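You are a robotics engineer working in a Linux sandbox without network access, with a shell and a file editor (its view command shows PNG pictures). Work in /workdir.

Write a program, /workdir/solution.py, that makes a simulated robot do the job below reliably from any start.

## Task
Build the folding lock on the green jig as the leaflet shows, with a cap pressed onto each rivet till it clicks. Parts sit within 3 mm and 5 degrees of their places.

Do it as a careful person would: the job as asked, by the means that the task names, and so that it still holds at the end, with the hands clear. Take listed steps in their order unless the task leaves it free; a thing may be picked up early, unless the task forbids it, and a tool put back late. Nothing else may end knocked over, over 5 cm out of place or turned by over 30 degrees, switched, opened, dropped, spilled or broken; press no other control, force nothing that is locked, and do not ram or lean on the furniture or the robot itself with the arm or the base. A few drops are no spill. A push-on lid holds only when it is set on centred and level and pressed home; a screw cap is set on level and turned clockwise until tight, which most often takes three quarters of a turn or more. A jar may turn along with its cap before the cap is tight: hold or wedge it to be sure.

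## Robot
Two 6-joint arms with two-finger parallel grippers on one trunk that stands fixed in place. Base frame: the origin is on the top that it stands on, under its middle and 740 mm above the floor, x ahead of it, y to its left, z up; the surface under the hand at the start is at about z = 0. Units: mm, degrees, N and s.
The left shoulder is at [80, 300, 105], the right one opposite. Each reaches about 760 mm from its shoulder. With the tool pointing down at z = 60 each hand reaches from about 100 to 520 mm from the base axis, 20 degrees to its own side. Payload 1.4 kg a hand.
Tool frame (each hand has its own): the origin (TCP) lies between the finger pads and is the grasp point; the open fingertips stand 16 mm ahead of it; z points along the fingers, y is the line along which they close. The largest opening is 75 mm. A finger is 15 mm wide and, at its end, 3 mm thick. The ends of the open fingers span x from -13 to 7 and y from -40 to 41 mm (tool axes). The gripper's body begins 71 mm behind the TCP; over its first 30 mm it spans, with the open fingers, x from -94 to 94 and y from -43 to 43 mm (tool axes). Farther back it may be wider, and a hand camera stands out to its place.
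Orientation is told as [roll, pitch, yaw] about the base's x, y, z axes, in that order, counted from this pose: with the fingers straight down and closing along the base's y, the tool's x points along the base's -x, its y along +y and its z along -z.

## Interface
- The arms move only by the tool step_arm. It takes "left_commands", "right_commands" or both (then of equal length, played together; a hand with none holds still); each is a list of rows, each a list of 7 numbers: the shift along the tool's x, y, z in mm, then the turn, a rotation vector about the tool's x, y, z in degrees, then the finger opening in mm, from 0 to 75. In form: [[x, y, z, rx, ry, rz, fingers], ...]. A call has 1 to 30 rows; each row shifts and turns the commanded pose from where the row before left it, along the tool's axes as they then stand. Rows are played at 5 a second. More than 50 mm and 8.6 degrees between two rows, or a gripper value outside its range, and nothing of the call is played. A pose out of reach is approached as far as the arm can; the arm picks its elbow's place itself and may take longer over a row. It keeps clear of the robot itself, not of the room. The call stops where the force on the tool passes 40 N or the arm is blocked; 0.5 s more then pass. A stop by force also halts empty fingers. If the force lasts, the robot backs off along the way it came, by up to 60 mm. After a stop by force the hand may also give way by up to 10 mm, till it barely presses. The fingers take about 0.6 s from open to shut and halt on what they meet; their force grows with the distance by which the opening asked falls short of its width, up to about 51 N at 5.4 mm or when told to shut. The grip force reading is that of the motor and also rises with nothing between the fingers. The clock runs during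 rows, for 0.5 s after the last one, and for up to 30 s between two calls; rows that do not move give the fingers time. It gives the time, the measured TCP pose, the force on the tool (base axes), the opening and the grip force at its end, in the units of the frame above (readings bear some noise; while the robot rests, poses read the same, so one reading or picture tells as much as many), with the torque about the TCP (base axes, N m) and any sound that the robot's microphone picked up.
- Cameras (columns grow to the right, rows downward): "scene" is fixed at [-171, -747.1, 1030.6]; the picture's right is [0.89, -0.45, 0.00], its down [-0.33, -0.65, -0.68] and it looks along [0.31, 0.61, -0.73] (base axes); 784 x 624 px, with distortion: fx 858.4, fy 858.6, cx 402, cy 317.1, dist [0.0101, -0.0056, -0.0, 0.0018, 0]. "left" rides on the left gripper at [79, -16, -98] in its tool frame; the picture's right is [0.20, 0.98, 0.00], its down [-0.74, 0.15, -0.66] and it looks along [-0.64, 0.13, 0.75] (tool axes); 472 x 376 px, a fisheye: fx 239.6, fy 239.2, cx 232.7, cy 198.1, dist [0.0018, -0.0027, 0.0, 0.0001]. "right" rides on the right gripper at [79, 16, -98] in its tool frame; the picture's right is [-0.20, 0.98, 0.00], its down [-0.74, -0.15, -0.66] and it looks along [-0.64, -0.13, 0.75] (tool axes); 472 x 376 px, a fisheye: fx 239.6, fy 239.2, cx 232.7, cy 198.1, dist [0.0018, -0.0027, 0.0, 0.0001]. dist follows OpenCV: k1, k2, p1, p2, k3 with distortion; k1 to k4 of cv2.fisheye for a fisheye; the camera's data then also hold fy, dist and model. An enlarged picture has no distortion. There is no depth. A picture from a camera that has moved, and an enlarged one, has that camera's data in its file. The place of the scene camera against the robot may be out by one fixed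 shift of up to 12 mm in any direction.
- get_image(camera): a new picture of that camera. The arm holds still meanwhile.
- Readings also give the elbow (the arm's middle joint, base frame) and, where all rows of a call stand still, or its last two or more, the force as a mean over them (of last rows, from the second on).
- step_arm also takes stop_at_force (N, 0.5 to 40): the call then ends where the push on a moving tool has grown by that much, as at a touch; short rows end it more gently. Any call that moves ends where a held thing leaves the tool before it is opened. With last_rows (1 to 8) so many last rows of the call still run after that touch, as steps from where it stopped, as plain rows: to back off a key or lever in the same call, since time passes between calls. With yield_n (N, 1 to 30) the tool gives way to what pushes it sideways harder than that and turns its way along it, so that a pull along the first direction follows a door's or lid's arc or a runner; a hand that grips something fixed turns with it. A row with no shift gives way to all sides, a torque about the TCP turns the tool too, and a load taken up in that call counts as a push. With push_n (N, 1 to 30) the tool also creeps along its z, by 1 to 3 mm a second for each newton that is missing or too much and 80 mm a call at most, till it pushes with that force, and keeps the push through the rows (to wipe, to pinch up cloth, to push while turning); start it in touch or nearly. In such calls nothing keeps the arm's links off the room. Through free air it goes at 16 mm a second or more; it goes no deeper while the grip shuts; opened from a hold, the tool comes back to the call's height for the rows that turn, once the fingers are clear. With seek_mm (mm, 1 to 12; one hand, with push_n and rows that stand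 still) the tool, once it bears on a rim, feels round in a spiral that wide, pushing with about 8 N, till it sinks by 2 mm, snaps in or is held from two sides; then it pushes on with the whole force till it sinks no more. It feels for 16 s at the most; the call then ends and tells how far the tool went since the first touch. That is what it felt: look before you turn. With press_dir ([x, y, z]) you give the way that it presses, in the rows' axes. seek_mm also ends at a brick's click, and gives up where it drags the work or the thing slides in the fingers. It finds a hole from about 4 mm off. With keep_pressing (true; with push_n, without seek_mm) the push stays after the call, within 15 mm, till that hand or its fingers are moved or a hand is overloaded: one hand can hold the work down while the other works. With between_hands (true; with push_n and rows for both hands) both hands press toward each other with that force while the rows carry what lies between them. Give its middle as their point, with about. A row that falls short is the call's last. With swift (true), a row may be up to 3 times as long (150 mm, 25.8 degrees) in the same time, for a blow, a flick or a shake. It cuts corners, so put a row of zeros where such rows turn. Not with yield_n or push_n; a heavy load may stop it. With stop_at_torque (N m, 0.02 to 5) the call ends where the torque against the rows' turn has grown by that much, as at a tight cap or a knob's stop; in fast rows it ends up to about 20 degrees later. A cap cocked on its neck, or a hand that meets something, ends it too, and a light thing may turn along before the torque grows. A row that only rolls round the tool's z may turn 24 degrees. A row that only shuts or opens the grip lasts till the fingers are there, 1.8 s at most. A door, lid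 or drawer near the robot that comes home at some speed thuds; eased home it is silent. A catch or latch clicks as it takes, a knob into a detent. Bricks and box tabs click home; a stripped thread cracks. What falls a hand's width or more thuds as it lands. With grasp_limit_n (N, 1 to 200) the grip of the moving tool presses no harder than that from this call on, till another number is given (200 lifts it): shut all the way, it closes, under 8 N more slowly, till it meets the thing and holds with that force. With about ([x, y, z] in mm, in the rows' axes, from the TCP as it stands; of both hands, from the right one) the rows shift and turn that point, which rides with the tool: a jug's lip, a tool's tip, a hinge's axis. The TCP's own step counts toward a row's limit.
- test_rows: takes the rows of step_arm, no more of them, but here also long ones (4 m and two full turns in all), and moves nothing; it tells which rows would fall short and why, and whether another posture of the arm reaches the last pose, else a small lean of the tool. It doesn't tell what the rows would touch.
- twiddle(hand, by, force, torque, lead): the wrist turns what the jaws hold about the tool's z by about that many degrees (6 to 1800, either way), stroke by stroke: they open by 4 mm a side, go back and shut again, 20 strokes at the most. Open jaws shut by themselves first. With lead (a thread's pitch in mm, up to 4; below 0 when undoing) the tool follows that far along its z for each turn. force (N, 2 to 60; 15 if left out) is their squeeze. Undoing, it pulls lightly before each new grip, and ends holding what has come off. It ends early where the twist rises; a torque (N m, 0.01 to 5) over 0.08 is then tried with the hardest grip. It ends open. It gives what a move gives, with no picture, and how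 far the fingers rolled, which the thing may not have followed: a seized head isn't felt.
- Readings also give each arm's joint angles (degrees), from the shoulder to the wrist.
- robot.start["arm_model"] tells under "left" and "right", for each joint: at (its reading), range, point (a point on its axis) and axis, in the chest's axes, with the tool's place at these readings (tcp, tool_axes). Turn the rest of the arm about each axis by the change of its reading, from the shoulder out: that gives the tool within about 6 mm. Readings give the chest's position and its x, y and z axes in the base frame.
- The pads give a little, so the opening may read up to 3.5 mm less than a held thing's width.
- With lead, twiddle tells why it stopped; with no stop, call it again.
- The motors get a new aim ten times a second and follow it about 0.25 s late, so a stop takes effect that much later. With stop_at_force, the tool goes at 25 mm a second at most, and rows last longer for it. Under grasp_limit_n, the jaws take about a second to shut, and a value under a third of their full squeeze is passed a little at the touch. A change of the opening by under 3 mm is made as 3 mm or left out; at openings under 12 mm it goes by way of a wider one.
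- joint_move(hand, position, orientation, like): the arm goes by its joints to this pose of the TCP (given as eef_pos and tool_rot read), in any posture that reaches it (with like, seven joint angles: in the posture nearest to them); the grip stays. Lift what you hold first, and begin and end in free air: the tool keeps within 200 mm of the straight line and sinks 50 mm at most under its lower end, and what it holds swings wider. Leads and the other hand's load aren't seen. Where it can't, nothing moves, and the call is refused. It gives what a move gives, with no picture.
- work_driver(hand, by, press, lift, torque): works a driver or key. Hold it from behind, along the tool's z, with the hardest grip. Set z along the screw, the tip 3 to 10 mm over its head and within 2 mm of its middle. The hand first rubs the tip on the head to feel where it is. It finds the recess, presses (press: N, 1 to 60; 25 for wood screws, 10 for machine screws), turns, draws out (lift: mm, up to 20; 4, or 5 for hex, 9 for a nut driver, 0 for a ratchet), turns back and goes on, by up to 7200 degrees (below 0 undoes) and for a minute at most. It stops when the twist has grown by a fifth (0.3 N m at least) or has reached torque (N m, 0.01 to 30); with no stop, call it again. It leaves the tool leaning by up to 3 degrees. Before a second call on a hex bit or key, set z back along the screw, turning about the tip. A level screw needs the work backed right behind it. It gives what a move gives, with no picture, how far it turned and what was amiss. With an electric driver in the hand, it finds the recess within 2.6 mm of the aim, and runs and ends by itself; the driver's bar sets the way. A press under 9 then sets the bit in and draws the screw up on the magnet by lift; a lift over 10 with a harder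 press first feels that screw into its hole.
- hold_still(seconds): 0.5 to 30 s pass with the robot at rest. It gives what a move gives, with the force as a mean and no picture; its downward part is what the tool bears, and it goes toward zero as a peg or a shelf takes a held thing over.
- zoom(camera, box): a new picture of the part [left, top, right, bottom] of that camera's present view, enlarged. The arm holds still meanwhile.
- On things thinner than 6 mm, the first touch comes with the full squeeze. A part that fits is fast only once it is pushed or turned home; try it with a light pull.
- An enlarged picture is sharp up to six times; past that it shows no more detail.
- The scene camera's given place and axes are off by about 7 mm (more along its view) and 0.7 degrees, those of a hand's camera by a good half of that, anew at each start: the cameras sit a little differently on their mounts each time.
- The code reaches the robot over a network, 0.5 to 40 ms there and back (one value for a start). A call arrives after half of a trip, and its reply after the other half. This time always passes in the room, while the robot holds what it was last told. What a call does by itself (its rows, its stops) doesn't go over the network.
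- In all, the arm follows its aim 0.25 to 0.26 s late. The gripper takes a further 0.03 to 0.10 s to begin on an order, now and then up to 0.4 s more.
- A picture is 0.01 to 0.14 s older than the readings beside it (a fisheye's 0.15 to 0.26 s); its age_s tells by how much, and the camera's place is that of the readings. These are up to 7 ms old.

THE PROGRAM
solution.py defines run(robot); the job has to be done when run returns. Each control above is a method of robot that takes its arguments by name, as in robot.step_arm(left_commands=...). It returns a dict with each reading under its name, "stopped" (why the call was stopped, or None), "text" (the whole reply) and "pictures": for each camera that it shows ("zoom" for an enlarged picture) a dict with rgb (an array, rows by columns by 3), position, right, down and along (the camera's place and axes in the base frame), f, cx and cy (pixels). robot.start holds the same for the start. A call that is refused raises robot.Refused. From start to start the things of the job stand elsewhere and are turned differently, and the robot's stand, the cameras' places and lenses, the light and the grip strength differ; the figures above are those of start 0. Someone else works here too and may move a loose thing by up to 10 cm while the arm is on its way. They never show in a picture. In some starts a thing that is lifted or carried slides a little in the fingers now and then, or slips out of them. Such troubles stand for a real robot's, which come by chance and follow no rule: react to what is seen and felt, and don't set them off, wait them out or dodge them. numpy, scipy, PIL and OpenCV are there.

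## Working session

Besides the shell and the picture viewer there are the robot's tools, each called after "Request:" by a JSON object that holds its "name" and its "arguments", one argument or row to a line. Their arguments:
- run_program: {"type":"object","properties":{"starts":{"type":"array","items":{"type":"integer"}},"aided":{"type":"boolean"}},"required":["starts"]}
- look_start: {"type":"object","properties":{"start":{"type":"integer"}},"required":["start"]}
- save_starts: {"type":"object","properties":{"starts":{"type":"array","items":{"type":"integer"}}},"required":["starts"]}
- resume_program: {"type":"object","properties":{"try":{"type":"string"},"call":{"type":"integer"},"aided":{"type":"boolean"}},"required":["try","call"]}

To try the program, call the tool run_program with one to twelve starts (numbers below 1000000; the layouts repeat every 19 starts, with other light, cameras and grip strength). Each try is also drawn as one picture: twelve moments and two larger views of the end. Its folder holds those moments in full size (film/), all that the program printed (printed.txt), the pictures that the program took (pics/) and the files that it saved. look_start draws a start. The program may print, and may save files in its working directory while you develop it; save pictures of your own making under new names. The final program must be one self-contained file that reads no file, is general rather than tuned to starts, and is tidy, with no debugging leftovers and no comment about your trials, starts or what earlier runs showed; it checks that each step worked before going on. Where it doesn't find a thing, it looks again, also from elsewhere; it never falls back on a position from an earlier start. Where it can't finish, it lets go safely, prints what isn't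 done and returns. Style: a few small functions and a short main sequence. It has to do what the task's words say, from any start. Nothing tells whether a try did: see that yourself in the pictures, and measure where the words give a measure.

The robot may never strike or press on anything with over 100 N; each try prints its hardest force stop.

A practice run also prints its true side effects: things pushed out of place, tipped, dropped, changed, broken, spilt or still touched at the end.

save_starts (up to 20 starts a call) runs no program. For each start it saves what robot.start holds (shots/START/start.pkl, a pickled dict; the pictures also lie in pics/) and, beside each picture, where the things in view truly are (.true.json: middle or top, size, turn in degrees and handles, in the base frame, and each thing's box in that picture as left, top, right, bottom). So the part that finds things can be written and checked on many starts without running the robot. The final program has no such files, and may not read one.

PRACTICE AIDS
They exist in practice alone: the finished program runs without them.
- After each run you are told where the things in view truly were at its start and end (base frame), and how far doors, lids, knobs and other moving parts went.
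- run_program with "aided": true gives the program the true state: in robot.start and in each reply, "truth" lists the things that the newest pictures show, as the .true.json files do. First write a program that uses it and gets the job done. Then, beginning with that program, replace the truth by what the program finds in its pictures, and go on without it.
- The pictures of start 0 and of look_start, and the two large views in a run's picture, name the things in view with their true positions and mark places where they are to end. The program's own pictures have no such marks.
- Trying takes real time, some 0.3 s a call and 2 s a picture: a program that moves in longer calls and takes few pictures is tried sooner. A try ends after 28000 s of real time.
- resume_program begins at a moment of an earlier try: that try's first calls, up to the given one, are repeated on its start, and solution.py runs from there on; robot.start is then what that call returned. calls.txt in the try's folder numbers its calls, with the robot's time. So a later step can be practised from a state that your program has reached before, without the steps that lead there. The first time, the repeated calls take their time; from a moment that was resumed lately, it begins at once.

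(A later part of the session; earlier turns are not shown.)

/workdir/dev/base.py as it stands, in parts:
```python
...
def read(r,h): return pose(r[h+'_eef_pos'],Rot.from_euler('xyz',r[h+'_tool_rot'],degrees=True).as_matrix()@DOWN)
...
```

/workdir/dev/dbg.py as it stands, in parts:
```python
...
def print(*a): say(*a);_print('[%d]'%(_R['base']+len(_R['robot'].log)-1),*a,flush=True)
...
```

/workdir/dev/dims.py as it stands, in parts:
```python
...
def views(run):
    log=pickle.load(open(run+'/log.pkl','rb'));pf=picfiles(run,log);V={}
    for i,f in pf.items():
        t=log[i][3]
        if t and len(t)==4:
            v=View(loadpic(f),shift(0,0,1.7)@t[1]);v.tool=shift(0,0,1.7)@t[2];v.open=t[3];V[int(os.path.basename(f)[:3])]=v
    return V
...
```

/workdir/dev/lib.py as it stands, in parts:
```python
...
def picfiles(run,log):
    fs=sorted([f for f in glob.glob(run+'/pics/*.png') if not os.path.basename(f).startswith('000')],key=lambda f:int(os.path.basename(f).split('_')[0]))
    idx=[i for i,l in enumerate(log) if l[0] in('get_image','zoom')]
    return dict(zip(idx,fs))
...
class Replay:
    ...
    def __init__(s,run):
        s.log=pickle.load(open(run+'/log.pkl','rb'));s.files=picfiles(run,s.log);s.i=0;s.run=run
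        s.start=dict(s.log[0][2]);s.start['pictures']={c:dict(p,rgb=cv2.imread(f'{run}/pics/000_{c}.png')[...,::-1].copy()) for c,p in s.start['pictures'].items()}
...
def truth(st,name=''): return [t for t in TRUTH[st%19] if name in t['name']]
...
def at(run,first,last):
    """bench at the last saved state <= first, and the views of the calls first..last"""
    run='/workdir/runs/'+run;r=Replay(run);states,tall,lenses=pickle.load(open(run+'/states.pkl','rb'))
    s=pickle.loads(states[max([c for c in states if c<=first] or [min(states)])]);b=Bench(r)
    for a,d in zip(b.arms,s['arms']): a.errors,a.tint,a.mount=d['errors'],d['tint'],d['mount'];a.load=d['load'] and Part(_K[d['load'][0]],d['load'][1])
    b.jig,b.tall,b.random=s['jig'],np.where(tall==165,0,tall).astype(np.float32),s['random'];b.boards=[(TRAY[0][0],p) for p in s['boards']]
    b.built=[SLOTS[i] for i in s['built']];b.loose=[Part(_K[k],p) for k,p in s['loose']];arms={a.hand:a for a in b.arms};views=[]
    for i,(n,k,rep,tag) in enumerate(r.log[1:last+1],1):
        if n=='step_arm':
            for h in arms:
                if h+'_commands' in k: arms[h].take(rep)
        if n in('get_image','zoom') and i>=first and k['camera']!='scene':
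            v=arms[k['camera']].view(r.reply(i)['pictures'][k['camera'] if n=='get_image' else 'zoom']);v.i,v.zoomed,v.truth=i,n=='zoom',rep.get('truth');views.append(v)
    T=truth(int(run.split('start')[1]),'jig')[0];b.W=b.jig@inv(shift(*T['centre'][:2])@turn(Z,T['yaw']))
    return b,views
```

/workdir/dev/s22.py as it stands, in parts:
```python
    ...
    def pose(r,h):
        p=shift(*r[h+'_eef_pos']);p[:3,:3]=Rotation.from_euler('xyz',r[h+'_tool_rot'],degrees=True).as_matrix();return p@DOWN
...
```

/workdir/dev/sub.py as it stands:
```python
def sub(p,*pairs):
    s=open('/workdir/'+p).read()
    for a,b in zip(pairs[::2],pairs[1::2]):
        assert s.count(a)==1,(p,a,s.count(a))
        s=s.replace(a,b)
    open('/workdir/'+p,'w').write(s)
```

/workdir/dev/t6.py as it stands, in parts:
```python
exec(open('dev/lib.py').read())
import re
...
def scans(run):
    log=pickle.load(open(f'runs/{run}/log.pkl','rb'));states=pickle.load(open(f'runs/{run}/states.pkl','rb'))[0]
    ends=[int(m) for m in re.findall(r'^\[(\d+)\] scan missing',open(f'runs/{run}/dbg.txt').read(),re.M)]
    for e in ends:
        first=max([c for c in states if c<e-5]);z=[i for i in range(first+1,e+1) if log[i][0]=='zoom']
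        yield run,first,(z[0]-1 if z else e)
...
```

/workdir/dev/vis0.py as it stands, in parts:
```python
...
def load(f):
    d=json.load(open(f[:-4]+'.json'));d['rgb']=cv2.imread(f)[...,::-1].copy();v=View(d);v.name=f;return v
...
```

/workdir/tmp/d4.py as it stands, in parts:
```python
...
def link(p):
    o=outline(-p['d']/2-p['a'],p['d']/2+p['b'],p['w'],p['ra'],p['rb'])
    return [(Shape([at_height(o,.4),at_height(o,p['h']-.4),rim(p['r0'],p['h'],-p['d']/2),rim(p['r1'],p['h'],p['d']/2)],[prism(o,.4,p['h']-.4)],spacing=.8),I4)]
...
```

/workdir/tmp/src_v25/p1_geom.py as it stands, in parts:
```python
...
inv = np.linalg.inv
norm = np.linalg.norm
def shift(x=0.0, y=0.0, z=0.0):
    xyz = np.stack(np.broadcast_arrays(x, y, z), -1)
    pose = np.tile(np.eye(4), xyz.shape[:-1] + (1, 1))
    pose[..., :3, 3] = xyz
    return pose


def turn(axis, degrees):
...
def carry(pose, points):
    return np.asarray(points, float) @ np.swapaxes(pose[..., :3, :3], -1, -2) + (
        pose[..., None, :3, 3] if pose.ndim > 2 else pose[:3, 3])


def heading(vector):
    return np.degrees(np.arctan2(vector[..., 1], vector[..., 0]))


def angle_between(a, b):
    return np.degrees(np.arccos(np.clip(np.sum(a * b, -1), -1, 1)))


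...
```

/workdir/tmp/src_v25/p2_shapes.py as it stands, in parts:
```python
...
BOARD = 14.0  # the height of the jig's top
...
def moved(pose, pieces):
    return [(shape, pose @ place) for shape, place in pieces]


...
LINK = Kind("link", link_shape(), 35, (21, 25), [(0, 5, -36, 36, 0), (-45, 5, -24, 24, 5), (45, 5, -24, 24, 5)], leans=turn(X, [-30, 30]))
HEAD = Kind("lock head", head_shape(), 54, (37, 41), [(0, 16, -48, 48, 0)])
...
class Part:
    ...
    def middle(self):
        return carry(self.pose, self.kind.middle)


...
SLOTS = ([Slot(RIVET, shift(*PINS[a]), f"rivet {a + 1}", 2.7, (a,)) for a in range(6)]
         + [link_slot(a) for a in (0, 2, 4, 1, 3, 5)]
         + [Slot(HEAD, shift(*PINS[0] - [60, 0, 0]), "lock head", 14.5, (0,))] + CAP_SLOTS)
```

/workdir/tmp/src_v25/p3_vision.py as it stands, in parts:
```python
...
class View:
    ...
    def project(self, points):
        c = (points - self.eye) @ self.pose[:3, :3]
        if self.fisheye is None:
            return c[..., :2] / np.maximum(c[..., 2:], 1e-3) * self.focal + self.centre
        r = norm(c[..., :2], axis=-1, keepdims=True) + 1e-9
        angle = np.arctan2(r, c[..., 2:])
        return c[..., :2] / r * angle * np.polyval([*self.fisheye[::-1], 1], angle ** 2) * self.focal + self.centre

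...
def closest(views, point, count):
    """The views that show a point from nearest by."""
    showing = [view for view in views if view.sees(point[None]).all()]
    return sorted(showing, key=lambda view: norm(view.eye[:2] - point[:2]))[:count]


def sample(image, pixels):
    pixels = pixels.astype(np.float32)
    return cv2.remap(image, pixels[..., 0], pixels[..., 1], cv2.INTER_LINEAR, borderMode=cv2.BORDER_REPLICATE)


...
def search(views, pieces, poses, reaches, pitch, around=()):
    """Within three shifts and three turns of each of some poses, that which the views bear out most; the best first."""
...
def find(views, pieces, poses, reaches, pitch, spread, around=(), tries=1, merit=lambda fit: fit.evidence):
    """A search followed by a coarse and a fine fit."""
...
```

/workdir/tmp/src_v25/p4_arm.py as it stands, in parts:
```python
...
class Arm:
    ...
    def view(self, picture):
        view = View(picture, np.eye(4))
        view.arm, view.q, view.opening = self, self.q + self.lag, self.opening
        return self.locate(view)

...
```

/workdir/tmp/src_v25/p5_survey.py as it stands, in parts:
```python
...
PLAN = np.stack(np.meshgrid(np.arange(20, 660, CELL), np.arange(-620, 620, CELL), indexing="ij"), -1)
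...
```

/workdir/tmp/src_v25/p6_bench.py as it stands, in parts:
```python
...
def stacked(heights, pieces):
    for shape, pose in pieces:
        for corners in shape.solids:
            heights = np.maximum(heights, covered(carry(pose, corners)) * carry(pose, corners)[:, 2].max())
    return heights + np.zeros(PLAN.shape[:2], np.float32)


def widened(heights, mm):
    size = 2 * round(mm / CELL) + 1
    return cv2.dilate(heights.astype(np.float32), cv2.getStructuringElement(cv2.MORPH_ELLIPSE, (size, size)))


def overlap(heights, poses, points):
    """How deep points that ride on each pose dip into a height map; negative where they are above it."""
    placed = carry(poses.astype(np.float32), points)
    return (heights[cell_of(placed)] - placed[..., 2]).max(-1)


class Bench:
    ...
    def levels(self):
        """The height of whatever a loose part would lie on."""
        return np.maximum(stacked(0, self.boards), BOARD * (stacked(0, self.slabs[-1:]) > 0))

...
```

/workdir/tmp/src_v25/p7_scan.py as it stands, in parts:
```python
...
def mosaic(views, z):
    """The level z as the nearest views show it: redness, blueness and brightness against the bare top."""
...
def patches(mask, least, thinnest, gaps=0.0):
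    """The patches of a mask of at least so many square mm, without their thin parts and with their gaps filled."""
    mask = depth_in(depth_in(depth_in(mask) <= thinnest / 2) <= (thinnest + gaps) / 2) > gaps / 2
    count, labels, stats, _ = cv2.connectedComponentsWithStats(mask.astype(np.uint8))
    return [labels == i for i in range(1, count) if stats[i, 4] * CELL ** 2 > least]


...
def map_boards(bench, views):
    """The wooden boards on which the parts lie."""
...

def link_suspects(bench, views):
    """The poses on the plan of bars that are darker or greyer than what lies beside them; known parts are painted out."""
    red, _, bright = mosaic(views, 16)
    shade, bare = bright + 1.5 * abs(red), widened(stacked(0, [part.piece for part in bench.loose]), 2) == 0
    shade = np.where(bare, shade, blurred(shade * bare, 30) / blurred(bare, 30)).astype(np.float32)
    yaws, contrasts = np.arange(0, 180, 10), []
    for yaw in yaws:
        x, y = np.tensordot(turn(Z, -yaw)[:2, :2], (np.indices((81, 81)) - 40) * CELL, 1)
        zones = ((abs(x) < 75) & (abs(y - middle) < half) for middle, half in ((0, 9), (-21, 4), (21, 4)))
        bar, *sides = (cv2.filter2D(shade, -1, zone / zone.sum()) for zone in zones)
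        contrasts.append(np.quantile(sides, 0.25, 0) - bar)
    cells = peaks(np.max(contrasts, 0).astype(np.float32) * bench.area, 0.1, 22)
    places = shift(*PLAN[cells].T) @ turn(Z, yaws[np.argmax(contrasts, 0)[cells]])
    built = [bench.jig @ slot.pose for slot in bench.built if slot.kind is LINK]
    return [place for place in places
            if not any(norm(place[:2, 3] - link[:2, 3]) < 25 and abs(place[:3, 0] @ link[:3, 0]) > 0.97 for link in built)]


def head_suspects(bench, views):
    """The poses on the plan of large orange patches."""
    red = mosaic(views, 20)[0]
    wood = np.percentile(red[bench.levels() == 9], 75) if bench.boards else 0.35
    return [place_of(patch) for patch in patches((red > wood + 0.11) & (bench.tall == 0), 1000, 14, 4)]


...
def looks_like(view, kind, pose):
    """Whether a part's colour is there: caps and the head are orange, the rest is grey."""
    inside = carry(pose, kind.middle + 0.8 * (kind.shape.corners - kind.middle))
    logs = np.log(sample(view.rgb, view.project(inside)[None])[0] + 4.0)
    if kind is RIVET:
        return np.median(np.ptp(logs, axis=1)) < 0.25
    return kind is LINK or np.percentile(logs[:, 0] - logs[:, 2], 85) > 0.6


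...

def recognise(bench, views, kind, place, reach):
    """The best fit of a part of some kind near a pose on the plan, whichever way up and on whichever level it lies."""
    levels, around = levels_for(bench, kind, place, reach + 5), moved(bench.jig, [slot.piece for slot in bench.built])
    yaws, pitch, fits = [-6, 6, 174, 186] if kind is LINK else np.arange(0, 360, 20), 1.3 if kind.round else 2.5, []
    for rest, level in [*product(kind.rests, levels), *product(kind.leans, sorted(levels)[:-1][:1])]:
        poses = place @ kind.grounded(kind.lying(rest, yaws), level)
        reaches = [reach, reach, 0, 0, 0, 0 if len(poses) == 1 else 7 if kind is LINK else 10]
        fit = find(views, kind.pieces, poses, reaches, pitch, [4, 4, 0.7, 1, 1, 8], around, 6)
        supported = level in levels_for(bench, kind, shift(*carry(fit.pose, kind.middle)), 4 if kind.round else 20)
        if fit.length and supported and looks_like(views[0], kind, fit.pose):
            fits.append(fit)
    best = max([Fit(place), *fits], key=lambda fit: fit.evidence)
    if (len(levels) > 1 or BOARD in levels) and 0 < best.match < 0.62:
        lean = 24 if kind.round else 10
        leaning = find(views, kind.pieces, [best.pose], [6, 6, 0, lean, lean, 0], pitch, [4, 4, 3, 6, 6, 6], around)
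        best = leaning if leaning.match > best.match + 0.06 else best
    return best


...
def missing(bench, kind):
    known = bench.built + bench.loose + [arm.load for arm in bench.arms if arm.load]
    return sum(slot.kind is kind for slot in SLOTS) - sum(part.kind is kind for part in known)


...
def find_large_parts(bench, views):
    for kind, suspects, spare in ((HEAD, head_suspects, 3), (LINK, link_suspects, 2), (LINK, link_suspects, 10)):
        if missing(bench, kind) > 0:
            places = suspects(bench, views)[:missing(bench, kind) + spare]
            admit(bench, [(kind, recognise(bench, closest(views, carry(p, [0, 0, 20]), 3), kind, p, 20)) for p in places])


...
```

View /workdir/tmp/o.png

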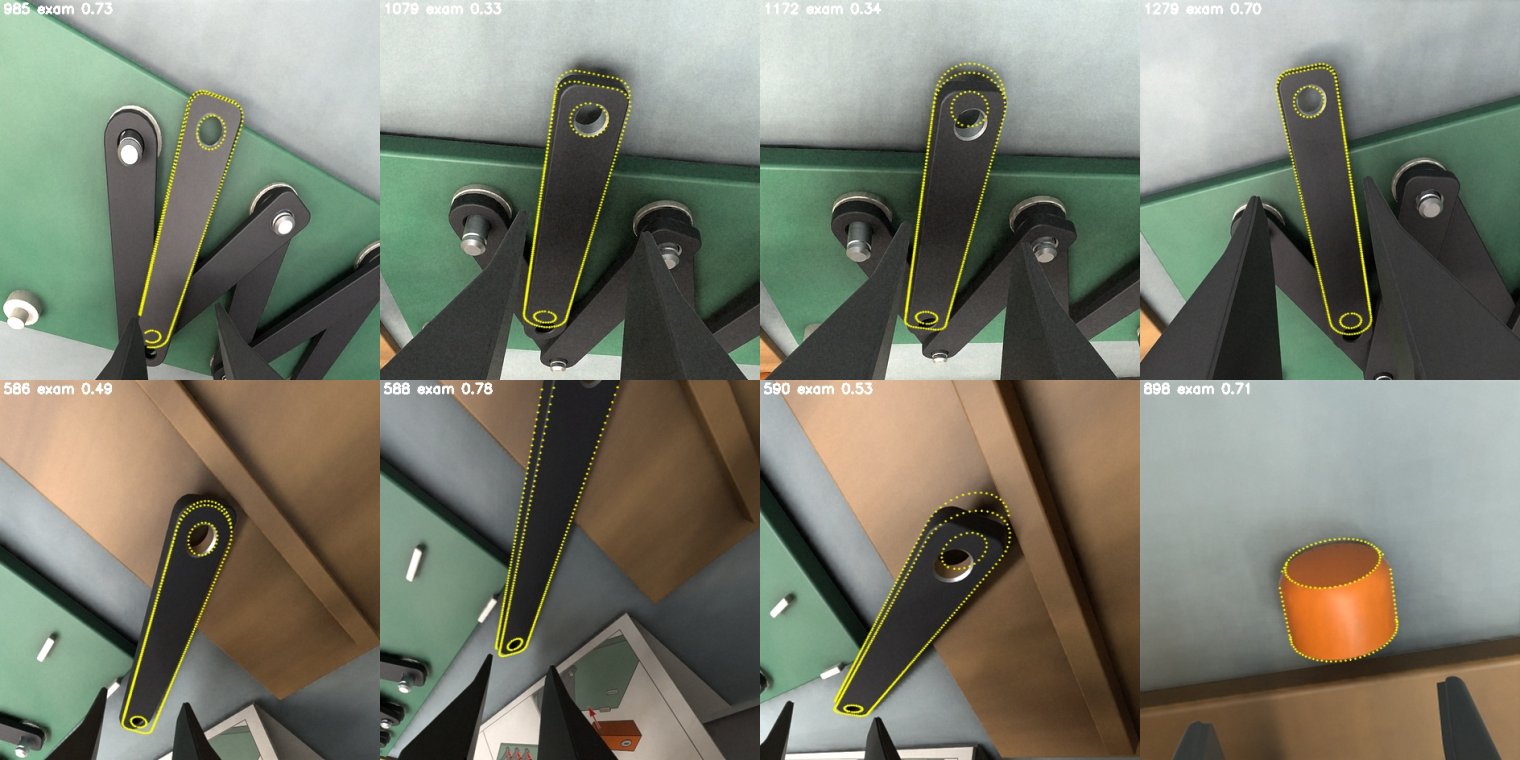

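```bash
cd /workdir && cat dev/t6.py; cat > dev/mkdrops.py <<'E'
# collects scans and close looks with a dropped link, with the truth
exec(open('dev/lib.py').read())
import re
out=[]
for d in sorted(glob.glob('runs/0[23]*')):
    run=os.path.basename(d)
    if not os.path.exists(d+'/dbg.txt') or not os.path.exists(d+'/log.pkl') or int(run[:3])<21: continue
    L=open(d+'/dbg.txt').read().split('\n')
    if not any('link is not between' in l for l in L) or not L[0].startswith('['): continue
    log=pickle.load(open(d+'/log.pkl','rb'));states=pickle.load(open(d+'/states.pkl','rb'))[0]
    if max(states)>len(log) or int(L[0][1:L[0].index(']')])>300: continue
    drop=min(int(l[1:l.index(']')]) for l in L if 'link is not between' in l)
    st=int(run.split('start')[1]);rack=truth(st,'black');J=truth(st,'jig')[0];W=shift(*J['centre'][:2])@turn(Z,J['yaw'])
    def odd(i):
        o=[]
        for t in log[i][2].get('truth') or []:
            if 'black' in t['name']:
                c=np.array(t['centre'])
                if min(norm(c-r['centre']) for r in rack)<3 or min(norm(c-carry(W,s.middle)) for s in SLOTS if s.kind is LINK)<3.5: continue
                o.append((c,t['yaw'],t['tilt']))
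        return o
    ends=[int(l[1:l.index(']')]) for l in L if 'scan missing' in l and int(l[1:l.index(']')])>drop]
    for e in ends:
        s=max(c for c in states if c<e-20);i=s+1
        while i<e and not (log[i][0]=='zoom'): i+=1
        T={tuple(o[0]):o for j in range(s+3,i) if log[j][0]=='get_image' for o in odd(j)}
        if T: out.append(('scan',run,s,i-1,list(T.values())))
    for n,l in enumerate(L):
        if re.match(r'\[\d+\] (pick \w+|rake) link',l) and 'examine' in L[n+1]:
            s,i=int(l[1:l.index(']')]),int(L[n+1][1:L[n+1].index(']')])
            p=np.array(re.search(r'link \[(.*?)\]',l)[1].split(),float);T=[o for o in odd(i) if norm(o[0][:2]-p[:2])<45 and (o[0][2]>5)]
            if s>drop and T: out.append(('exam',run,s,i,T,p))
pickle.dump(out,open('tmp/drops.pkl','wb'))
for o in out: print(o[:4],[(t[0].tolist(),t[1],t[2]) for t in o[4]])
E
export OMP_NUM_THREADS=1 OPENBLAS_NUM_THREADS=1; python3 dev/mkdrops.py | cut -c1-150
```

```text
exec(open('dev/lib.py').read())
import re
from multiprocessing import Pool
def scans(run):
    log=pickle.load(open(f'runs/{run}/log.pkl','rb'));states=pickle.load(open(f'runs/{run}/states.pkl','rb'))[0]
    ends=[int(m) for m in re.findall(r'^\[(\d+)\] scan missing',open(f'runs/{run}/dbg.txt').read(),re.M)]
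    for e in ends:
        first=max([c for c in states if c<e-5]);z=[i for i in range(first+1,e+1) if log[i][0]=='zoom']
        yield run,first,(z[0]-1 if z else e)
def one(a):
    run,first,last=a;b,views=at(run,first,last);views=[v for v in views if v.i>first];b.loose=[];t0=time.time()
    T={}
    for v in views:
        for t in v.truth or []:
            if 'black' in t['name'] or 'head' in t['name']: T[tuple(t['centre'])]=t
    global admit;seen=[];old=admit
    def admit(bench,fits,margin=0): seen.extend(fits);old(bench,fits,margin)
    map_boards(b,views);find_large_parts(b,views);admit=old
    def err(k,f):
        c=carry(inv(b.W),carry(f.pose,[16.4*(k is HEAD),0,0]));return min([norm((c-t['centre'])[:2]) for t in T.values() if ('head' in t['name'])==(k is HEAD)],default=99)
    tr=[f.match for k,f in seen if err(k,f)<16];fa=sorted([f.match for k,f in seen if err(k,f)>=16])[::-1]
    bad=[p.middle.round() for p in b.loose if err(p.kind,p)>=16]
    return f'{run} {first} v{len(views)} {time.time()-t0:.0f}s missing {missing(b,LINK)},{missing(b,HEAD)} true {np.sort(tr)} false {np.array(fa[:3])} {bad or ""}'
if __name__=='__main__':
    jobs=[j for r in sys.argv[1:] for j in list(scans(r))[:4]]
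    with Pool(2) as p:
        for s in p.imap(one,jobs): print(s,flush=True)
('scan', '021_start61', 314, 365) [([318.0, 294.0, 21.0], -94.0, 0)]
('scan', '021_start61', 401, 448) [([333.0, 296.0, 21.0], -89.0, 0), ([357.0, 337.0, 21.0], -89.0, 0)]
('scan', '021_start61', 582, 630) [([333.0, 296.0, 21.0], -89.0, 0), ([357.0, 337.0, 21.0], -89.0, 0)]
('exam', '021_start61', 376, 378) [([318.0, 294.0, 21.0], -94.0, 0)]
('exam', '021_start61', 691, 694) [([357.0, 337.0, 21.0], -89.0, 0)]
('exam', '021_start61', 694, 696) [([357.0, 337.0, 21.0], -89.0, 0)]
('scan', '023_start66', 623, 673) [([352.0, 310.0, 27.0], -115.0, 8)]
('exam', '023_start66', 772, 774) [([352.0, 310.0, 27.0], -115.0, 8)]
('scan', '023_start71', 533, 581) [([424.0, 231.0, 17.0], -87.0, 27)]
('scan', '023_start71', 713, 763) [([303.0, -58.0, 37.0], -17.0, 56)]
('scan', '023_start71', 879, 929) [([140.0, 40.0, 4.0], -89.0, 0), ([306.0, -39.0, 31.0], -11.0, 15)]
('exam', '023_start71', 675, 677) [([424.0, 231.0, 17.0], -87.0, 27)]
('exam', '023_start71', 855, 858) [([303.0, -58.0, 37.0], -17.0, 56)]
('exam', '023_start71', 875, 877) [([306.0, -39.0, 31.0], -11.0, 15)]
('exam', '023_start71', 1012, 1014) [([306.0, -39.0, 31.0], -11.0, 15)]
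('scan', '023_start73', 428, 475) [([184.0, 50.0, 4.0], -89.0, 0)]
('scan', '023_start73', 687, 744) [([168.0, 0.0, 4.0], -89.0, 0)]
('scan', '026_start76', 856, 902) [([331.0, 217.0, 11.0], 157.0, 12)]
('exam', '026_start76', 1030, 1032) [([331.0, 217.0, 11.0], 157.0, 12)]
('scan', '026_start77', 396, 451) [([385.0, 191.0, 21.0], -137.0, 3)]
('scan', '026_start77', 495, 542) [([254.0, 51.0, 4.0], -90.0, 180)]
('scan', '026_start77', 636, 693) [([254.0, 51.0, 4.0], -90.0, 180)]
('scan', '026_start77', 776, 824) [([254.0, 51.0, 4.0], -90.0, 180)]
('scan', '026_start77', 874, 925) [([254.0, 51.0, 4.0], -90.0, 180)]
('scan', '026_start77', 1026, 1073) [([252.0, 52.0, 4.0], -88.0, 180)]
('scan', '026_start77', 1128, 1180) [([259.0, -4.0, 10.0], -90.0, 144)]
('scan', '026_start77', 1219, 1271) [([259.0, -4.0, 10.0], -90.0, 144)]
('scan', '026_start77', 1310, 1356) [([259.0, -4.0, 10.0], -90.0, 144)]
('exam', '026_start77', 480, 483) [([385.0, 191.0, 21.0], -137.0, 3)]
('scan', '026_start82', 613, 664) [([442.0, 399.0, 14.0], -73.0, 9)]
('exam', '026_start82', 780, 782) [([442.0, 399.0, 14.0], -73.0, 9)]
('exam', '026_start82', 782, 784) [([442.0, 399.0, 14.0], -73.0, 9)]
('exam', '026_start82', 784, 786) [([442.0, 399.0, 14.0], -73.0, 9)]
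('scan', '030_start87', 376, 424) [([394.0, 216.0, 15.0], -66.0, 26)]
('scan', '030_start87', 507, 548) [([394.0, 216.0, 15.0], -66.0, 26)]
('exam', '030_start87', 584, 586) [([394.0, 216.0, 15.0], -66.0, 26)]
('exam', '030_start87', 586, 588) [([394.0, 216.0, 15.0], -66.0, 26)]
('exam', '030_start87', 588, 590) [([394.0, 216.0, 15.0], -66.0, 26)]
('scan', '030_start92', 536, 588) [([284.0, -127.0, 31.0], 4.0, 19)]
('scan', '030_start92', 626, 678) [([284.0, -127.0, 31.0], 4.0, 19)]
('scan', '030_start92', 723, 773) [([284.0, -127.0, 31.0], 4.0, 19)]
('scan', '030_start92', 812, 863) [([284.0, -127.0, 31.0], 4.0, 19)]
('scan', '030_start92', 902, 952) [([284.0, -127.0, 31.0], 4.0, 19)]
('scan', '030_start92', 993, 1043) [([250.0, -128.0, 24.0], -9.0, 14)]
('scan', '030_start92', 1081, 1129) [([250.0, -128.0, 24.0], -9.0, 14)]
('scan', '030_start92', 1174, 1230) [([250.0, -128.0, 24.0], -9.0, 14)]
('exam', '030_start92', 982, 985) [([284.0, -127.0, 31.0], 4.0, 19)]
('exam', '030_start92', 1077, 1079) [([250.0, -128.0, 24.0], -9.0, 14)]
('exam', '030_start92', 1166, 1169) [([250.0, -128.0, 24.0], -9.0, 14)]
('exam', '030_start92', 1169, 1172) [([250.0, -128.0, 24.0], -9.0, 14)]
('exam', '030_start92', 1264, 1267) [([250.0, -128.0, 24.0], -9.0, 14)]
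('exam', '030_start92', 1267, 1270) [([250.0, -128.0, 24.0], -9.0, 14)]
('exam', '030_start92', 1270, 1273) [([250.0, -128.0, 24.0], -9.0, 14)]
('exam', '030_start92', 1273, 1276) [([250.0, -128.0, 24.0], -9.0, 14)]
('exam', '030_start92', 1276, 1279) [([250.0, -128.0, 24.0], -9.0, 14)]
```

```bash
cd /workdir && cat > dev/t8.py <<'E'
# dropped links: t8.py scan|exam
exec(open('dev/lib.py').read())
from multiprocessing import Pool
D=[d for d in pickle.load(open('tmp/drops.pkl','rb')) if d[0]==sys.argv[1]]
if len(sys.argv)>2: D=[d for d in D if any(a in d[1] for a in sys.argv[2:])]
def errs(b,pose,t):
    p=inv(b.W)@pose;c=carry(p,LINK.middle);tl=angle_between(p[:3,2],np.array([0,0,1]))
    return '%5.1f z%5.1f yaw%5.0f tilt%4.0f/%-3.0f'%(norm((c-t[0])[:2]),c[2]-t[0][2],(heading(p[:3,0])-t[1]+180)%360-180,tl,min(t[2],180-t[2]))
def scan1(d):
    _,run,first,last,T=d;b,views=at(run,first,last);views=[v for v in views if v.i>first and not v.zoomed];b.loose=[];t0=time.time()
    global admit,link_suspects;seen=[];sus=[];old=admit,link_suspects
    def admit(bench,fits,margin=0): seen.extend(fits);old[0](bench,fits,margin)
    def link_suspects(*a): sus.append(old[1](*a));return sus[-1]
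    map_boards(b,views);find_large_parts(b,views);admit,link_suspects=old;s=f'{run[4:]} {first:4} {time.time()-t0:3.0f}s miss{missing(b,LINK)}'
    for t in T[-1:]:
        c=carry(b.W,t[0]);ranks=[next((n for n,p in enumerate(S) if norm(p[:2,3]-c[:2])<30 and abs((heading(p[:3,0])-t[1]+90)%180-90)<14),-1) for S in sus]
        f=max([f for k,f in seen if k is LINK and norm(f.pose[:2,3]-c[:2])<22],key=lambda f:f.match,default=None)
        s+=f' rank{ranks}'+(' %.2f '%f.match+errs(b,f.pose,t) if f else ' -')
    A=[t['centre'] for v in views for t in v.truth or [] if 'black' in t['name']]
    built=[carry(b.jig,x.middle) for x in b.built]
    fa=[f.match for k,f in seen if k is LINK and min(norm(carry(inv(b.W),f.pose[:3,3])[:2]-a[:2]) for a in A)>22]
    return s+' false %.2f'%max(fa+[0])
def exam1(d):
    _,run,first,i,T,p=d;b,views=at(run,first,i);part=min([q for q in b.loose if q.kind is LINK],key=lambda q:norm(q.middle-p));t0=time.time()
    f=recognise(b,views[-1:],LINK,shift(*part.middle[:2])@turn(Z,heading(part.pose[:3,1])-90),12)
    return f'{run[4:]} {i:4} {time.time()-t0:3.1f}s %.2f '%f.match+errs(b,f.pose,T[0])
if __name__=='__main__':
    with Pool(2) as p:
        for s in p.imap(scan1 if sys.argv[1]=='scan' else exam1,D): print(s,flush=True)
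E
export OMP_NUM_THREADS=1 OPENBLAS_NUM_THREADS=1; python3 dev/t8.py exam; timeout 550 python3 dev/t8.py scan
```

```text
start61  378 0.5s 0.75   1.0 z  0.3 yaw  180 tilt   1/0  
start61  694 0.5s 0.62   1.2 z -1.6 yaw -180 tilt   0/0  
start61  696 0.5s 0.68   1.0 z -1.2 yaw -179 tilt   0/0  
start66  774 0.5s 0.65   1.0 z -2.7 yaw  180 tilt   7/8  
start71  677 0.6s 0.53   4.2 z -4.4 yaw  180 tilt   2/27 
start71  858 0.8s 0.63  35.7 z-20.4 yaw   36 tilt   1/56 
start71  877 0.8s 0.37  25.4 z-13.3 yaw -179 tilt   4/15 
start71 1014 0.8s 0.67   0.9 z -1.7 yaw  180 tilt  11/15 
start76 1032 0.2s 0.45   1.5 z -7.3 yaw -179 tilt   2/12 
start77  483 0.9s 0.71   1.6 z  0.5 yaw  180 tilt   2/3  
start82  782 0.5s 0.63   8.0 z -0.7 yaw  179 tilt   2/9  
start82  784 0.5s 0.66   3.6 z  3.1 yaw  180 tilt   9/9  
start82  786 0.7s 0.73   3.4 z  3.1 yaw  180 tilt   9/9  
start87  586 1.0s 0.49   6.7 z-11.6 yaw   -0 tilt   1/26 
start87  588 1.0s 0.78   3.9 z  3.0 yaw   -0 tilt  31/26 
start87  590 1.0s 0.53   6.0 z  0.9 yaw   -0 tilt  32/26 
start92  985 0.8s 0.73   1.0 z -9.6 yaw -180 tilt   1/19 
start92 1079 1.0s 0.33   1.9 z -1.6 yaw  180 tilt   1/14 
start92 1169 0.9s 0.65   0.8 z -0.7 yaw  180 tilt   8/14 
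start92 1172 0.9s 0.34   4.3 z -1.8 yaw   -0 tilt   8/14 
start92 1267 1.0s 0.63   1.4 z -0.4 yaw  180 tilt  16/14 
start92 1270 0.8s 0.62   2.0 z -2.7 yaw  180 tilt  10/14 
start92 1273 0.7s 0.73   0.3 z -1.8 yaw  180 tilt  16/14 
start92 1276 0.8s 0.65   2.0 z -6.8 yaw -180 tilt   1/14 
start92 1279 0.8s 0.70   1.3 z -6.8 yaw  180 tilt   1/14 
start61  314  24s miss0 rank[6, -1] 0.63   1.0 z -2.2 yaw  180 tilt   0/0   false 0.37
start61  401  32s miss1 rank[11, 7] 0.59   1.2 z -1.2 yaw -180 tilt   2/0   false 0.41
start61  582  32s miss0 rank[1, -1] 0.60   1.2 z -1.6 yaw -180 tilt  26/0   false 0.41
start66  623  28s miss0 rank[3, -1] 0.59   0.8 z -3.0 yaw  180 tilt   8/8   false 0.25
start71  533  10s miss0 rank[4] 0.62   0.6 z -5.4 yaw  180 tilt  28/27  false 0.15
start71  713  36s miss1 rank[0, 0] 0.42   4.1 z-12.0 yaw   -0 tilt   2/56  false 0.39
start71  879  12s miss0 rank[1] 0.61   0.4 z -3.0 yaw  180 tilt  14/15  false 0.21
start73  428   9s miss0 rank[2] 0.75   2.1 z -0.2 yaw  179 tilt   3/0   false 0.20
start73  687   9s miss0 rank[1] 0.75   1.1 z -2.3 yaw -179 tilt   2/0   false 0.27
start76  856  28s miss1 rank[3, -1] 0.50   1.5 z -6.4 yaw -179 tilt   2/12  false 0.28
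start77  396  14s miss0 rank[4] 0.54   0.8 z -0.6 yaw  179 tilt   2/3   false 0.23
start77  495  13s miss0 rank[4] 0.60   0.8 z -1.8 yaw -180 tilt   2/0   false 0.25
start77  636  16s miss0 rank[1] 0.51   2.5 z  0.6 yaw -179 tilt   4/0   false 0.32
start77  776  11s miss0 rank[0] 0.63   1.2 z -1.1 yaw -180 tilt   3/0   false 0.23
start77  874  10s miss0 rank[0] 0.55   1.2 z -1.6 yaw -180 tilt   2/0   false 0.20
start77 1026  10s miss0 rank[1] 0.69   1.4 z -2.6 yaw  179 tilt   2/0   false 0.28
start77 1128  10s miss0 rank[0] 0.71   0.5 z -2.7 yaw  180 tilt  34/36  false 0.43
start77 1219   9s miss0 rank[0] 0.75   0.8 z -3.2 yaw -180 tilt  33/36  false 0.33
start77 1310  11s miss0 rank[0] 0.69   1.0 z -4.7 yaw  180 tilt  33/36  false 0.31
start82  613  24s miss0 rank[6, 2] 0.46   1.0 z-10.4 yaw -180 tilt   3/9   false 0.46
start87  376  29s miss1 rank[2, 0] 0.40   2.2 z -5.7 yaw -179 tilt  28/26  false 0.41
start87  507  10s miss0 rank[0] 0.49   1.1 z -2.1 yaw  180 tilt   9/26  false 0.34
start92  536  26s miss1 rank[-1, -1] - false 0.32
start92  626  11s miss0 rank[-1] - false 0.43
start92  723  27s miss1 rank[-1, -1] - false 0.38
start92  812  23s miss1 rank[-1, -1] - false 0.41
start92  902  28s miss1 rank[-1, -1] 0.32  21.3 z -9.7 yaw   -1 tilt   1/19  false 0.30
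start92  993   8s miss0 rank[0] 0.63   1.0 z -3.1 yaw  179 tilt   4/14  false 0.37
start92 1081  10s miss0 rank[1] 0.67   0.0 z -0.5 yaw  180 tilt  17/14  false 0.33
start92 1174  13s miss0 rank[0] 0.59   0.3 z -3.2 yaw  179 tilt   6/14  false 0.36
```

```bash
cd /workdir && export OMP_NUM_THREADS=1 OPENBLAS_NUM_THREADS=1 && python3 - <<'E'
exec(open('dev/sub.py').read())
sub('src/p7_scan.py',
'''def link_suspects(bench, views):
    """The poses on the plan of bars that are darker or greyer than what lies beside them; known parts are painted out."""
    red, _, bright = mosaic(views, 16)
    shade, bare = bright + 1.5 * abs(red), widened(stacked(0, [part.piece for part in bench.loose]), 2) == 0
''','''def link_suspects(bench, views, z):
    """The poses on the plan of bars that are darker or greyer than what lies beside them; known parts are painted out."""
    red, _, bright = mosaic(views, z)
    known = [part.piece for part in bench.loose] + moved(bench.jig, [slot.piece for slot in bench.built])
    shade, bare = bright + 1.5 * abs(red), widened(stacked(0, known), 2) == 0
''',
'''    places = shift(*PLAN[cells].T) @ turn(Z, yaws[np.argmax(contrasts, 0)[cells]])
    built = [bench.jig @ slot.pose for slot in bench.built if slot.kind is LINK]
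    return [place for place in places
            if not any(norm(place[:2, 3] - link[:2, 3]) < 25 and abs(place[:3, 0] @ link[:3, 0]) > 0.97 for link in built)]
''','''    return shift(*PLAN[cells].T) @ turn(Z, yaws[np.argmax(contrasts, 0)[cells]])
''',
'''def head_suspects(bench, views):
    """The poses on the plan of large orange patches."""
    red = mosaic(views, 20)[0]''','''def head_suspects(bench, views, z):
    """The poses on the plan of large orange patches."""
    red = mosaic(views, z)[0]''',
'''    for kind, suspects, spare in ((HEAD, head_suspects, 3), (LINK, link_suspects, 2), (LINK, link_suspects, 10)):
        if missing(bench, kind) > 0:
            places = suspects(bench, views)[:missing(bench, kind) + spare]''',
'''    for kind, z, spare in ((HEAD, 20, 3), (LINK, 16, 2), (LINK, 30, 4), (LINK, 12, 8)):
        if missing(bench, kind) > 0:
            places = (head_suspects if kind is HEAD else link_suspects)(bench, views, z)[:missing(bench, kind) + spare]''',
'''    if (len(levels) > 1 or BOARD in levels) and 0 < best.match < 0.62:
        lean = 24 if kind.round else 10
        leaning = find(views, kind.pieces, [best.pose], [6, 6, 0, lean, lean, 0], pitch, [4, 4, 3, 6, 6, 6], around)
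        best = leaning if leaning.match > best.match + 0.06 else best
    return best
''','''    if (len(levels) > 1 or BOARD in levels) and 0 < best.match < (0.62 if kind.round else 0.75):
        crooked = crooked_fit(views, kind, best.pose, pitch, around)
        best = crooked if crooked.match > best.match + 0.06 else best
    return best
''',
'''def recognise(bench''','''def crooked_fit(views, kind, pose, pitch, around):
    """The best fit near a pose for a part that lies on uneven ground."""
    poses, reaches = [pose], [6, 6, 0, 24, 24, 0] if kind.round else [6, 6, 0, 10, 10, 0]
    if kind is LINK:
        level = shift(*carry(pose, kind.middle)) @ turn(Z, heading(pose[:3, 0]))
        poses, reaches = [level @ shift(z=z) @ turn(Y, tilt) @ turn(X, roll) @ turn(Z, yaw) @ shift(*-kind.middle) for z, tilt, roll, yaw
                          in product((-3, 4, 11), (-10, -5, 0, 5, 10), range(-48, 49, 16), (0, 180))], [7, 7, 3, 0, 0, 2]
    return find(views, kind.pieces, poses, reaches, pitch, [4, 4, 3, 6, 6, 6], around, 8, lambda fit: fit.surplus)


def recognise(bench''')
E
python3 dev/t8.py exam; timeout 560 python3 dev/t8.py scan start92 start87 start82 start76 start71
```

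```text
start61  378 1.5s 0.75   1.0 z  0.3 yaw  180 tilt   1/0  
start61  694 1.8s 0.62   1.2 z -1.6 yaw -180 tilt   0/0  
start61  696 1.7s 0.68   1.0 z -1.2 yaw -179 tilt   0/0  
start66  774 1.7s 0.67   1.3 z -2.9 yaw  180 tilt   9/8  
start71  677 1.7s 0.77   0.8 z -0.9 yaw -180 tilt  30/27 
start71  858 1.9s 0.63  35.7 z-20.4 yaw   36 tilt   1/56 
start71  877 1.8s 0.37  25.4 z-13.3 yaw -179 tilt   4/15 
start71 1014 1.6s 0.67   0.9 z -1.7 yaw  180 tilt  11/15 
start76 1032 0.1s 0.45   1.5 z -7.3 yaw -179 tilt   2/12 
start77  483 1.8s 0.71   1.6 z  0.5 yaw  180 tilt   2/3  
start82  782 1.6s 0.82   1.1 z  2.0 yaw  180 tilt   9/9  
start82  784 1.7s 0.76   1.5 z  2.7 yaw  180 tilt   9/9  
start82  786 1.9s 0.77   1.8 z  2.4 yaw  180 tilt   9/9  
start87  586 2.2s 0.55   5.5 z  9.0 yaw  180 tilt  30/26 
start87  588 1.9s 0.84   1.6 z -2.0 yaw  180 tilt  23/26 
start87  590 2.3s 0.53   7.1 z  1.3 yaw   -0 tilt  32/26 
start92  985 1.9s 0.73   1.0 z -9.6 yaw -180 tilt   1/19 
start92 1079 2.3s 0.57   2.0 z -0.9 yaw  180 tilt  15/14 
start92 1169 2.3s 0.74   0.7 z -2.9 yaw  180 tilt  15/14 
start92 1172 2.1s 0.55   1.9 z -0.8 yaw  180 tilt  15/14 
start92 1267 2.0s 0.59   1.4 z -1.5 yaw  180 tilt   8/14 
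start92 1270 1.9s 0.64   1.8 z -2.8 yaw -180 tilt  11/14 
start92 1273 1.9s 0.69   1.7 z -2.5 yaw  180 tilt  11/14 
start92 1276 2.0s 0.65   2.0 z -6.8 yaw -180 tilt   1/14 
start92 1279 1.9s 0.70   1.3 z -6.8 yaw  180 tilt   1/14 
start71  533  20s miss0 rank[4] 0.69   0.4 z -3.5 yaw -180 tilt  26/27  false 0.15
start71  713  22s miss0 rank[1] 0.66   0.7 z -3.4 yaw  180 tilt  54/56  false 0.33
start71  879  13s miss0 rank[-1] 0.43   6.6 z -2.8 yaw  180 tilt  14/15  false 0.16
start76  856  62s miss1 rank[3, -1, -1] 0.50   1.5 z -6.4 yaw -179 tilt   2/12  false 0.30
start82  613  40s miss0 rank[6, 2] 0.54   1.3 z  1.0 yaw  180 tilt  15/9   false 0.41
start87  376  29s miss0 rank[2] 0.52   2.0 z -0.5 yaw  179 tilt  24/26  false 0.29
start87  507  10s miss0 rank[0] 0.56   1.9 z -0.3 yaw  180 tilt  27/26  false 0.34
start92  536  17s miss0 rank[1] 0.59   0.2 z  1.4 yaw  180 tilt  13/19  false 0.32
start92  626  21s miss0 rank[0] 0.67   0.4 z  0.2 yaw  180 tilt  20/19  false 0.52
start92  723  30s miss0 rank[8, 6] - false 0.78
start92  812  33s miss0 rank[4, 4] 0.59   0.2 z -1.9 yaw  180 tilt  24/19  false 0.53
start92  902  19s miss0 rank[2] 0.72   0.1 z -0.4 yaw  180 tilt  21/19  false 0.30
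start92  993  11s miss0 rank[0] 0.63   1.0 z -3.1 yaw  179 tilt   4/14  false 0.37
start92 1081  15s miss0 rank[1] 0.67   0.8 z -2.0 yaw  179 tilt  14/14  false 0.33
start92 1174  20s miss0 rank[0] 0.70   0.4 z -1.6 yaw  179 tilt  14/14  false 0.36
```

```bash
cd /workdir && export OMP_NUM_THREADS=1 OPENBLAS_NUM_THREADS=1 && cat > dev/t9.py <<'E'
exec(open('dev/lib.py').read())
from multiprocessing import Pool
def one(a):
    run,first,last=a;b,views=at(run,first,last);views=[v for v in views if v.i>first and not v.zoomed];b.loose=[];s=''
    global admit;old=admit
    def admit(bench,fits,margin=0):
        nonlocal s
        old(bench,fits,margin)
        for k,f in fits:
            if k is LINK and f.match>.4:
                p=inv(b.W)@f.pose;s+='%s %.2f len %.0f %s yaw %.0f tilt %.0f %s\n'%(first,f.match,f.length,carry(p,LINK.middle).round(),heading(p[:3,0]),angle_between(p[:3,2],np.array([0,0,1])),'ADMIT'*any(q.pose is f.pose for q in b.loose))
    map_boards(b,views);find_large_parts(b,views);admit=old;return s
with Pool(2) as p: print(*p.map(one,[('030_start92',626,678),('030_start92',723,773),('030_start92',812,863),('023_start71',879,929)]),sep='')
E
python3 dev/t9.py
```

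```text
626 0.67 len 1567 [ 284. -127.   31.] yaw -176 tilt 20 ADMIT
626 0.52 len 1287 [300. 379.  -4.] yaw -180 tilt 68 
723 0.41 len 1087 [ 298. -258.   10.] yaw -3 tilt 60 
723 0.78 len 891 [319. 332.   7.] yaw -179 tilt 69 ADMIT
812 0.53 len 1153 [323. 149.  -0.] yaw -3 tilt 70 
812 0.53 len 1153 [323. 149.  -0.] yaw -3 tilt 70 
812 0.59 len 1689 [ 284. -127.   29.] yaw -176 tilt 24 ADMIT
879 0.62 len 1440 [446. 336.  19.] yaw 91 tilt 1 ADMIT
879 0.70 len 1021 [141.  40.   3.] yaw 93 tilt 1 ADMIT
879 0.43 len 1636 [313. -40.  28.] yaw 169 tilt 14 ADMIT
```

```bash
cd /workdir && export OMP_NUM_THREADS=1 OPENBLAS_NUM_THREADS=1 && cat > dev/t10.py <<'E'
exec(open('dev/lib.py').read())
import re
from multiprocessing import Pool
def one(run):
    L=open(f'runs/{run}/dbg.txt').read();st=int(run.split('start')[1]);e=int(re.search(r'\[(\d+)\] scan missing',L)[1])
    states=pickle.load(open(f'runs/{run}/states.pkl','rb'))[0];b,_=at(run,e,0);_,views=at(run,min(states),min(states)+60);views=[v for v in views if not v.zoomed]
    def m(pose):
        v=closest(views,pose[:3,3],1)[0];inside=carry(pose,LINK.middle+0.8*(LINK.shape.corners-LINK.middle));logs=np.log(sample(v.rgb,v.project(inside)[None])[0]+4.0)
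        return np.median(np.ptp(logs,axis=1)),np.median(logs[:,0]-logs[:,2])-v.arm.tint[0]+v.arm.tint[1]
    A=np.array([m(p.pose) for p in b.loose if p.kind is LINK]);B=np.array([m(shift(24)@p.pose@shift(z=-8)) for p in b.loose if p.kind is LINK])
    return f'{run} link {A.max(0)} {A[:,1].min():.2f} wood {B.min(0)}'
with Pool(2) as p:
    for s in p.imap(one,[os.path.basename(d) for d in sorted(glob.glob('runs/030*')+glob.glob('runs/026*')+glob.glob('runs/023*'))]): print(s)
E
python3 dev/t10.py
```

```text
023_start66 link [0.14 0.12] 0.08 wood [0.18 0.16]
023_start67 link [0.04 0.12] 0.07 wood [0.22 0.31]
023_start68 link [0.07 0.11] 0.06 wood [0.35 0.39]
023_start69 link [0.06 0.13] 0.09 wood [0.06 0.12]
023_start70 link [0.06 0.11] 0.08 wood [0.23 0.28]
023_start71 link [0.05 0.09] 0.05 wood [0.28 0.38]
023_start72 link [0.22 0.12] 0.09 wood [0.44 0.34]
023_start73 link [0.06 0.12] 0.06 wood [0.32 0.38]
023_start74 link [0.06 0.12] 0.08 wood [0.32 0.38]
023_start75 link [0.05 0.12] 0.07 wood [0.24 0.32]
026_start76 link [0.08 0.11] 0.07 wood [0.18 0.2 ]
026_start77 link [0.22 0.17] 0.10 wood [0.43 0.37]
026_start78 link [0.12 0.11] 0.08 wood [0.29 0.28]
026_start79 link [0.04 0.11] 0.06 wood [0.25 0.35]
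026_start80 link [0.22 0.11] 0.07 wood [0.52 0.42]
026_start81 link [0.12 0.11] 0.07 wood [0.19 0.19]
026_start82 link [0.13 0.11] 0.08 wood [0.31 0.29]
026_start83 link [0.21 0.14] 0.06 wood [0.46 0.38]
030_start84 link [0.18 0.11] 0.08 wood [0.3  0.23]
030_start85 link [0.12 0.12] 0.09 wood [0.33 0.32]
030_start86 link [0.12 0.13] 0.08 wood [0.2  0.21]
030_start87 link [0.04 0.1 ] 0.07 wood [0.38 0.43]
030_start88 link [0.04 0.13] 0.07 wood [0.07 0.18]
030_start89 link [0.09 0.1 ] 0.07 wood [0.38 0.4 ]
030_start90 link [0.22 0.11] 0.07 wood [0.53 0.41]
030_start91 link [0.09 0.13] 0.09 wood [0.38 0.43]
030_start92 link [0.12 0.11] 0.06 wood [0.32 0.31]
030_start93 link [0.2  0.16] 0.09 wood [0.49 0.45]
```

```bash
cd /workdir && export OMP_NUM_THREADS=1 OPENBLAS_NUM_THREADS=1 && python3 - <<'E'
exec(open('dev/sub.py').read())
sub('src/p7_scan.py',
'''    return kind is LINK or np.percentile(logs[:, 0] - logs[:, 2], 85) > 0.6
''','''    warmth = logs[:, 0] - logs[:, 2]
    return np.median(warmth) - view.arm.tint @ [1, -1] < 0.26 if kind is LINK else np.percentile(warmth, 85) > 0.6
''',
'''        best = crooked if crooked.match > best.match + 0.06 else best
''','''        sunk = overlap(-widened(-bench.levels(), 6), crooked.pose[None], kind.shape.corners)[0] > 7
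        if crooked.match > best.match + 0.06 and not sunk:
            return crooked
''')
E
python3 dev/t8.py exam | awk '{print $1,$2,$4,$5,$6,$7,$8,$9,$10,$11,$12}' | grep "71\|87\|92\|76"; timeout 560 python3 dev/t8.py scan start92 start87 start82 start76 start71 start61 start66
```

```text
start71 677 0.77 0.8 z -0.9 yaw -180 tilt 30/27 
start71 858 0.63 35.7 z-20.4 yaw 36 tilt 1/56  
start71 877 0.37 25.4 z-13.3 yaw -179 tilt 4/15  
start71 1014 0.67 0.9 z -1.7 yaw 180 tilt 11/15 
start76 1032 0.45 1.5 z -7.3 yaw -179 tilt 2/12 
start77 483 0.71 1.6 z 0.5 yaw 180 tilt 2/3 
start82 784 0.76 1.5 z 2.7 yaw 180 tilt 9/9 
start87 586 0.55 5.5 z 9.0 yaw 180 tilt 30/26 
start87 588 0.84 1.6 z -2.0 yaw 180 tilt 23/26 
start87 590 0.53 7.1 z 1.3 yaw -0 tilt 32/26 
start92 985 0.73 1.0 z -9.6 yaw -180 tilt 1/19 
start92 1079 0.57 2.0 z -0.9 yaw 180 tilt 15/14 
start92 1169 0.74 0.7 z -2.9 yaw 180 tilt 15/14 
start92 1172 0.55 1.9 z -0.8 yaw 180 tilt 15/14 
start92 1267 0.59 1.4 z -1.5 yaw 180 tilt 8/14 
start92 1270 0.64 1.8 z -2.8 yaw -180 tilt 11/14 
start92 1273 0.69 1.7 z -2.5 yaw 180 tilt 11/14 
start92 1276 0.65 2.0 z -6.8 yaw -180 tilt 1/14 
start92 1279 0.70 1.3 z -6.8 yaw 180 tilt 1/14 
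start61  314  27s miss0 rank[6] 0.63   1.0 z -2.2 yaw  180 tilt   0/0   false 0.00
start61  401  56s miss1 rank[11, 43, 5] 0.59   1.2 z -1.2 yaw -180 tilt   2/0   false 0.37
start61  582  42s miss0 rank[1, -1] 0.70   1.5 z -0.9 yaw -180 tilt  10/0   false 0.32
start66  623  53s miss0 rank[3, -1] 0.60   0.7 z -2.9 yaw  180 tilt   8/8   false 0.29
start71  533  22s miss0 rank[4] 0.69   0.4 z -3.5 yaw -180 tilt  26/27  false 0.15
start71  713  22s miss0 rank[1] 0.66   0.7 z -3.4 yaw  180 tilt  54/56  false 0.33
start71  879  14s miss0 rank[-1] 0.43   6.6 z -2.8 yaw  180 tilt  14/15  false 0.16
start76  856  64s miss1 rank[3, -1, -1] 0.50   1.5 z -6.4 yaw -179 tilt   2/12  false 0.30
start82  613  41s miss0 rank[6, 2] 0.54   1.3 z  1.0 yaw  180 tilt  15/9   false 0.41
start87  376  29s miss0 rank[2] 0.52   2.0 z -0.5 yaw  179 tilt  24/26  false 0.29
start87  507  11s miss0 rank[0] 0.56   1.9 z -0.3 yaw  180 tilt  27/26  false 0.34
start92  536  17s miss0 rank[1] 0.59   0.2 z  1.4 yaw  180 tilt  13/19  false 0.32
start92  626  17s miss0 rank[0] 0.67   0.4 z  0.2 yaw  180 tilt  20/19  false 0.27
start92  723  56s miss0 rank[8, 6, 7] 0.65   0.7 z -0.8 yaw  180 tilt  22/19  false 0.28
start92  812  29s miss0 rank[4, 4] 0.59   0.2 z -1.9 yaw  180 tilt  24/19  false 0.28
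start92  902  21s miss0 rank[2] 0.72   0.1 z -0.4 yaw  180 tilt  21/19  false 0.25
start92  993  12s miss0 rank[0] 0.63   1.0 z -3.1 yaw  179 tilt   4/14  false 0.37
start92 1081  17s miss0 rank[1] 0.67   0.8 z -2.0 yaw  179 tilt  14/14  false 0.33
start92 1174  19s miss0 rank[0] 0.70   0.4 z -1.6 yaw  179 tilt  14/14  false 0.32
```

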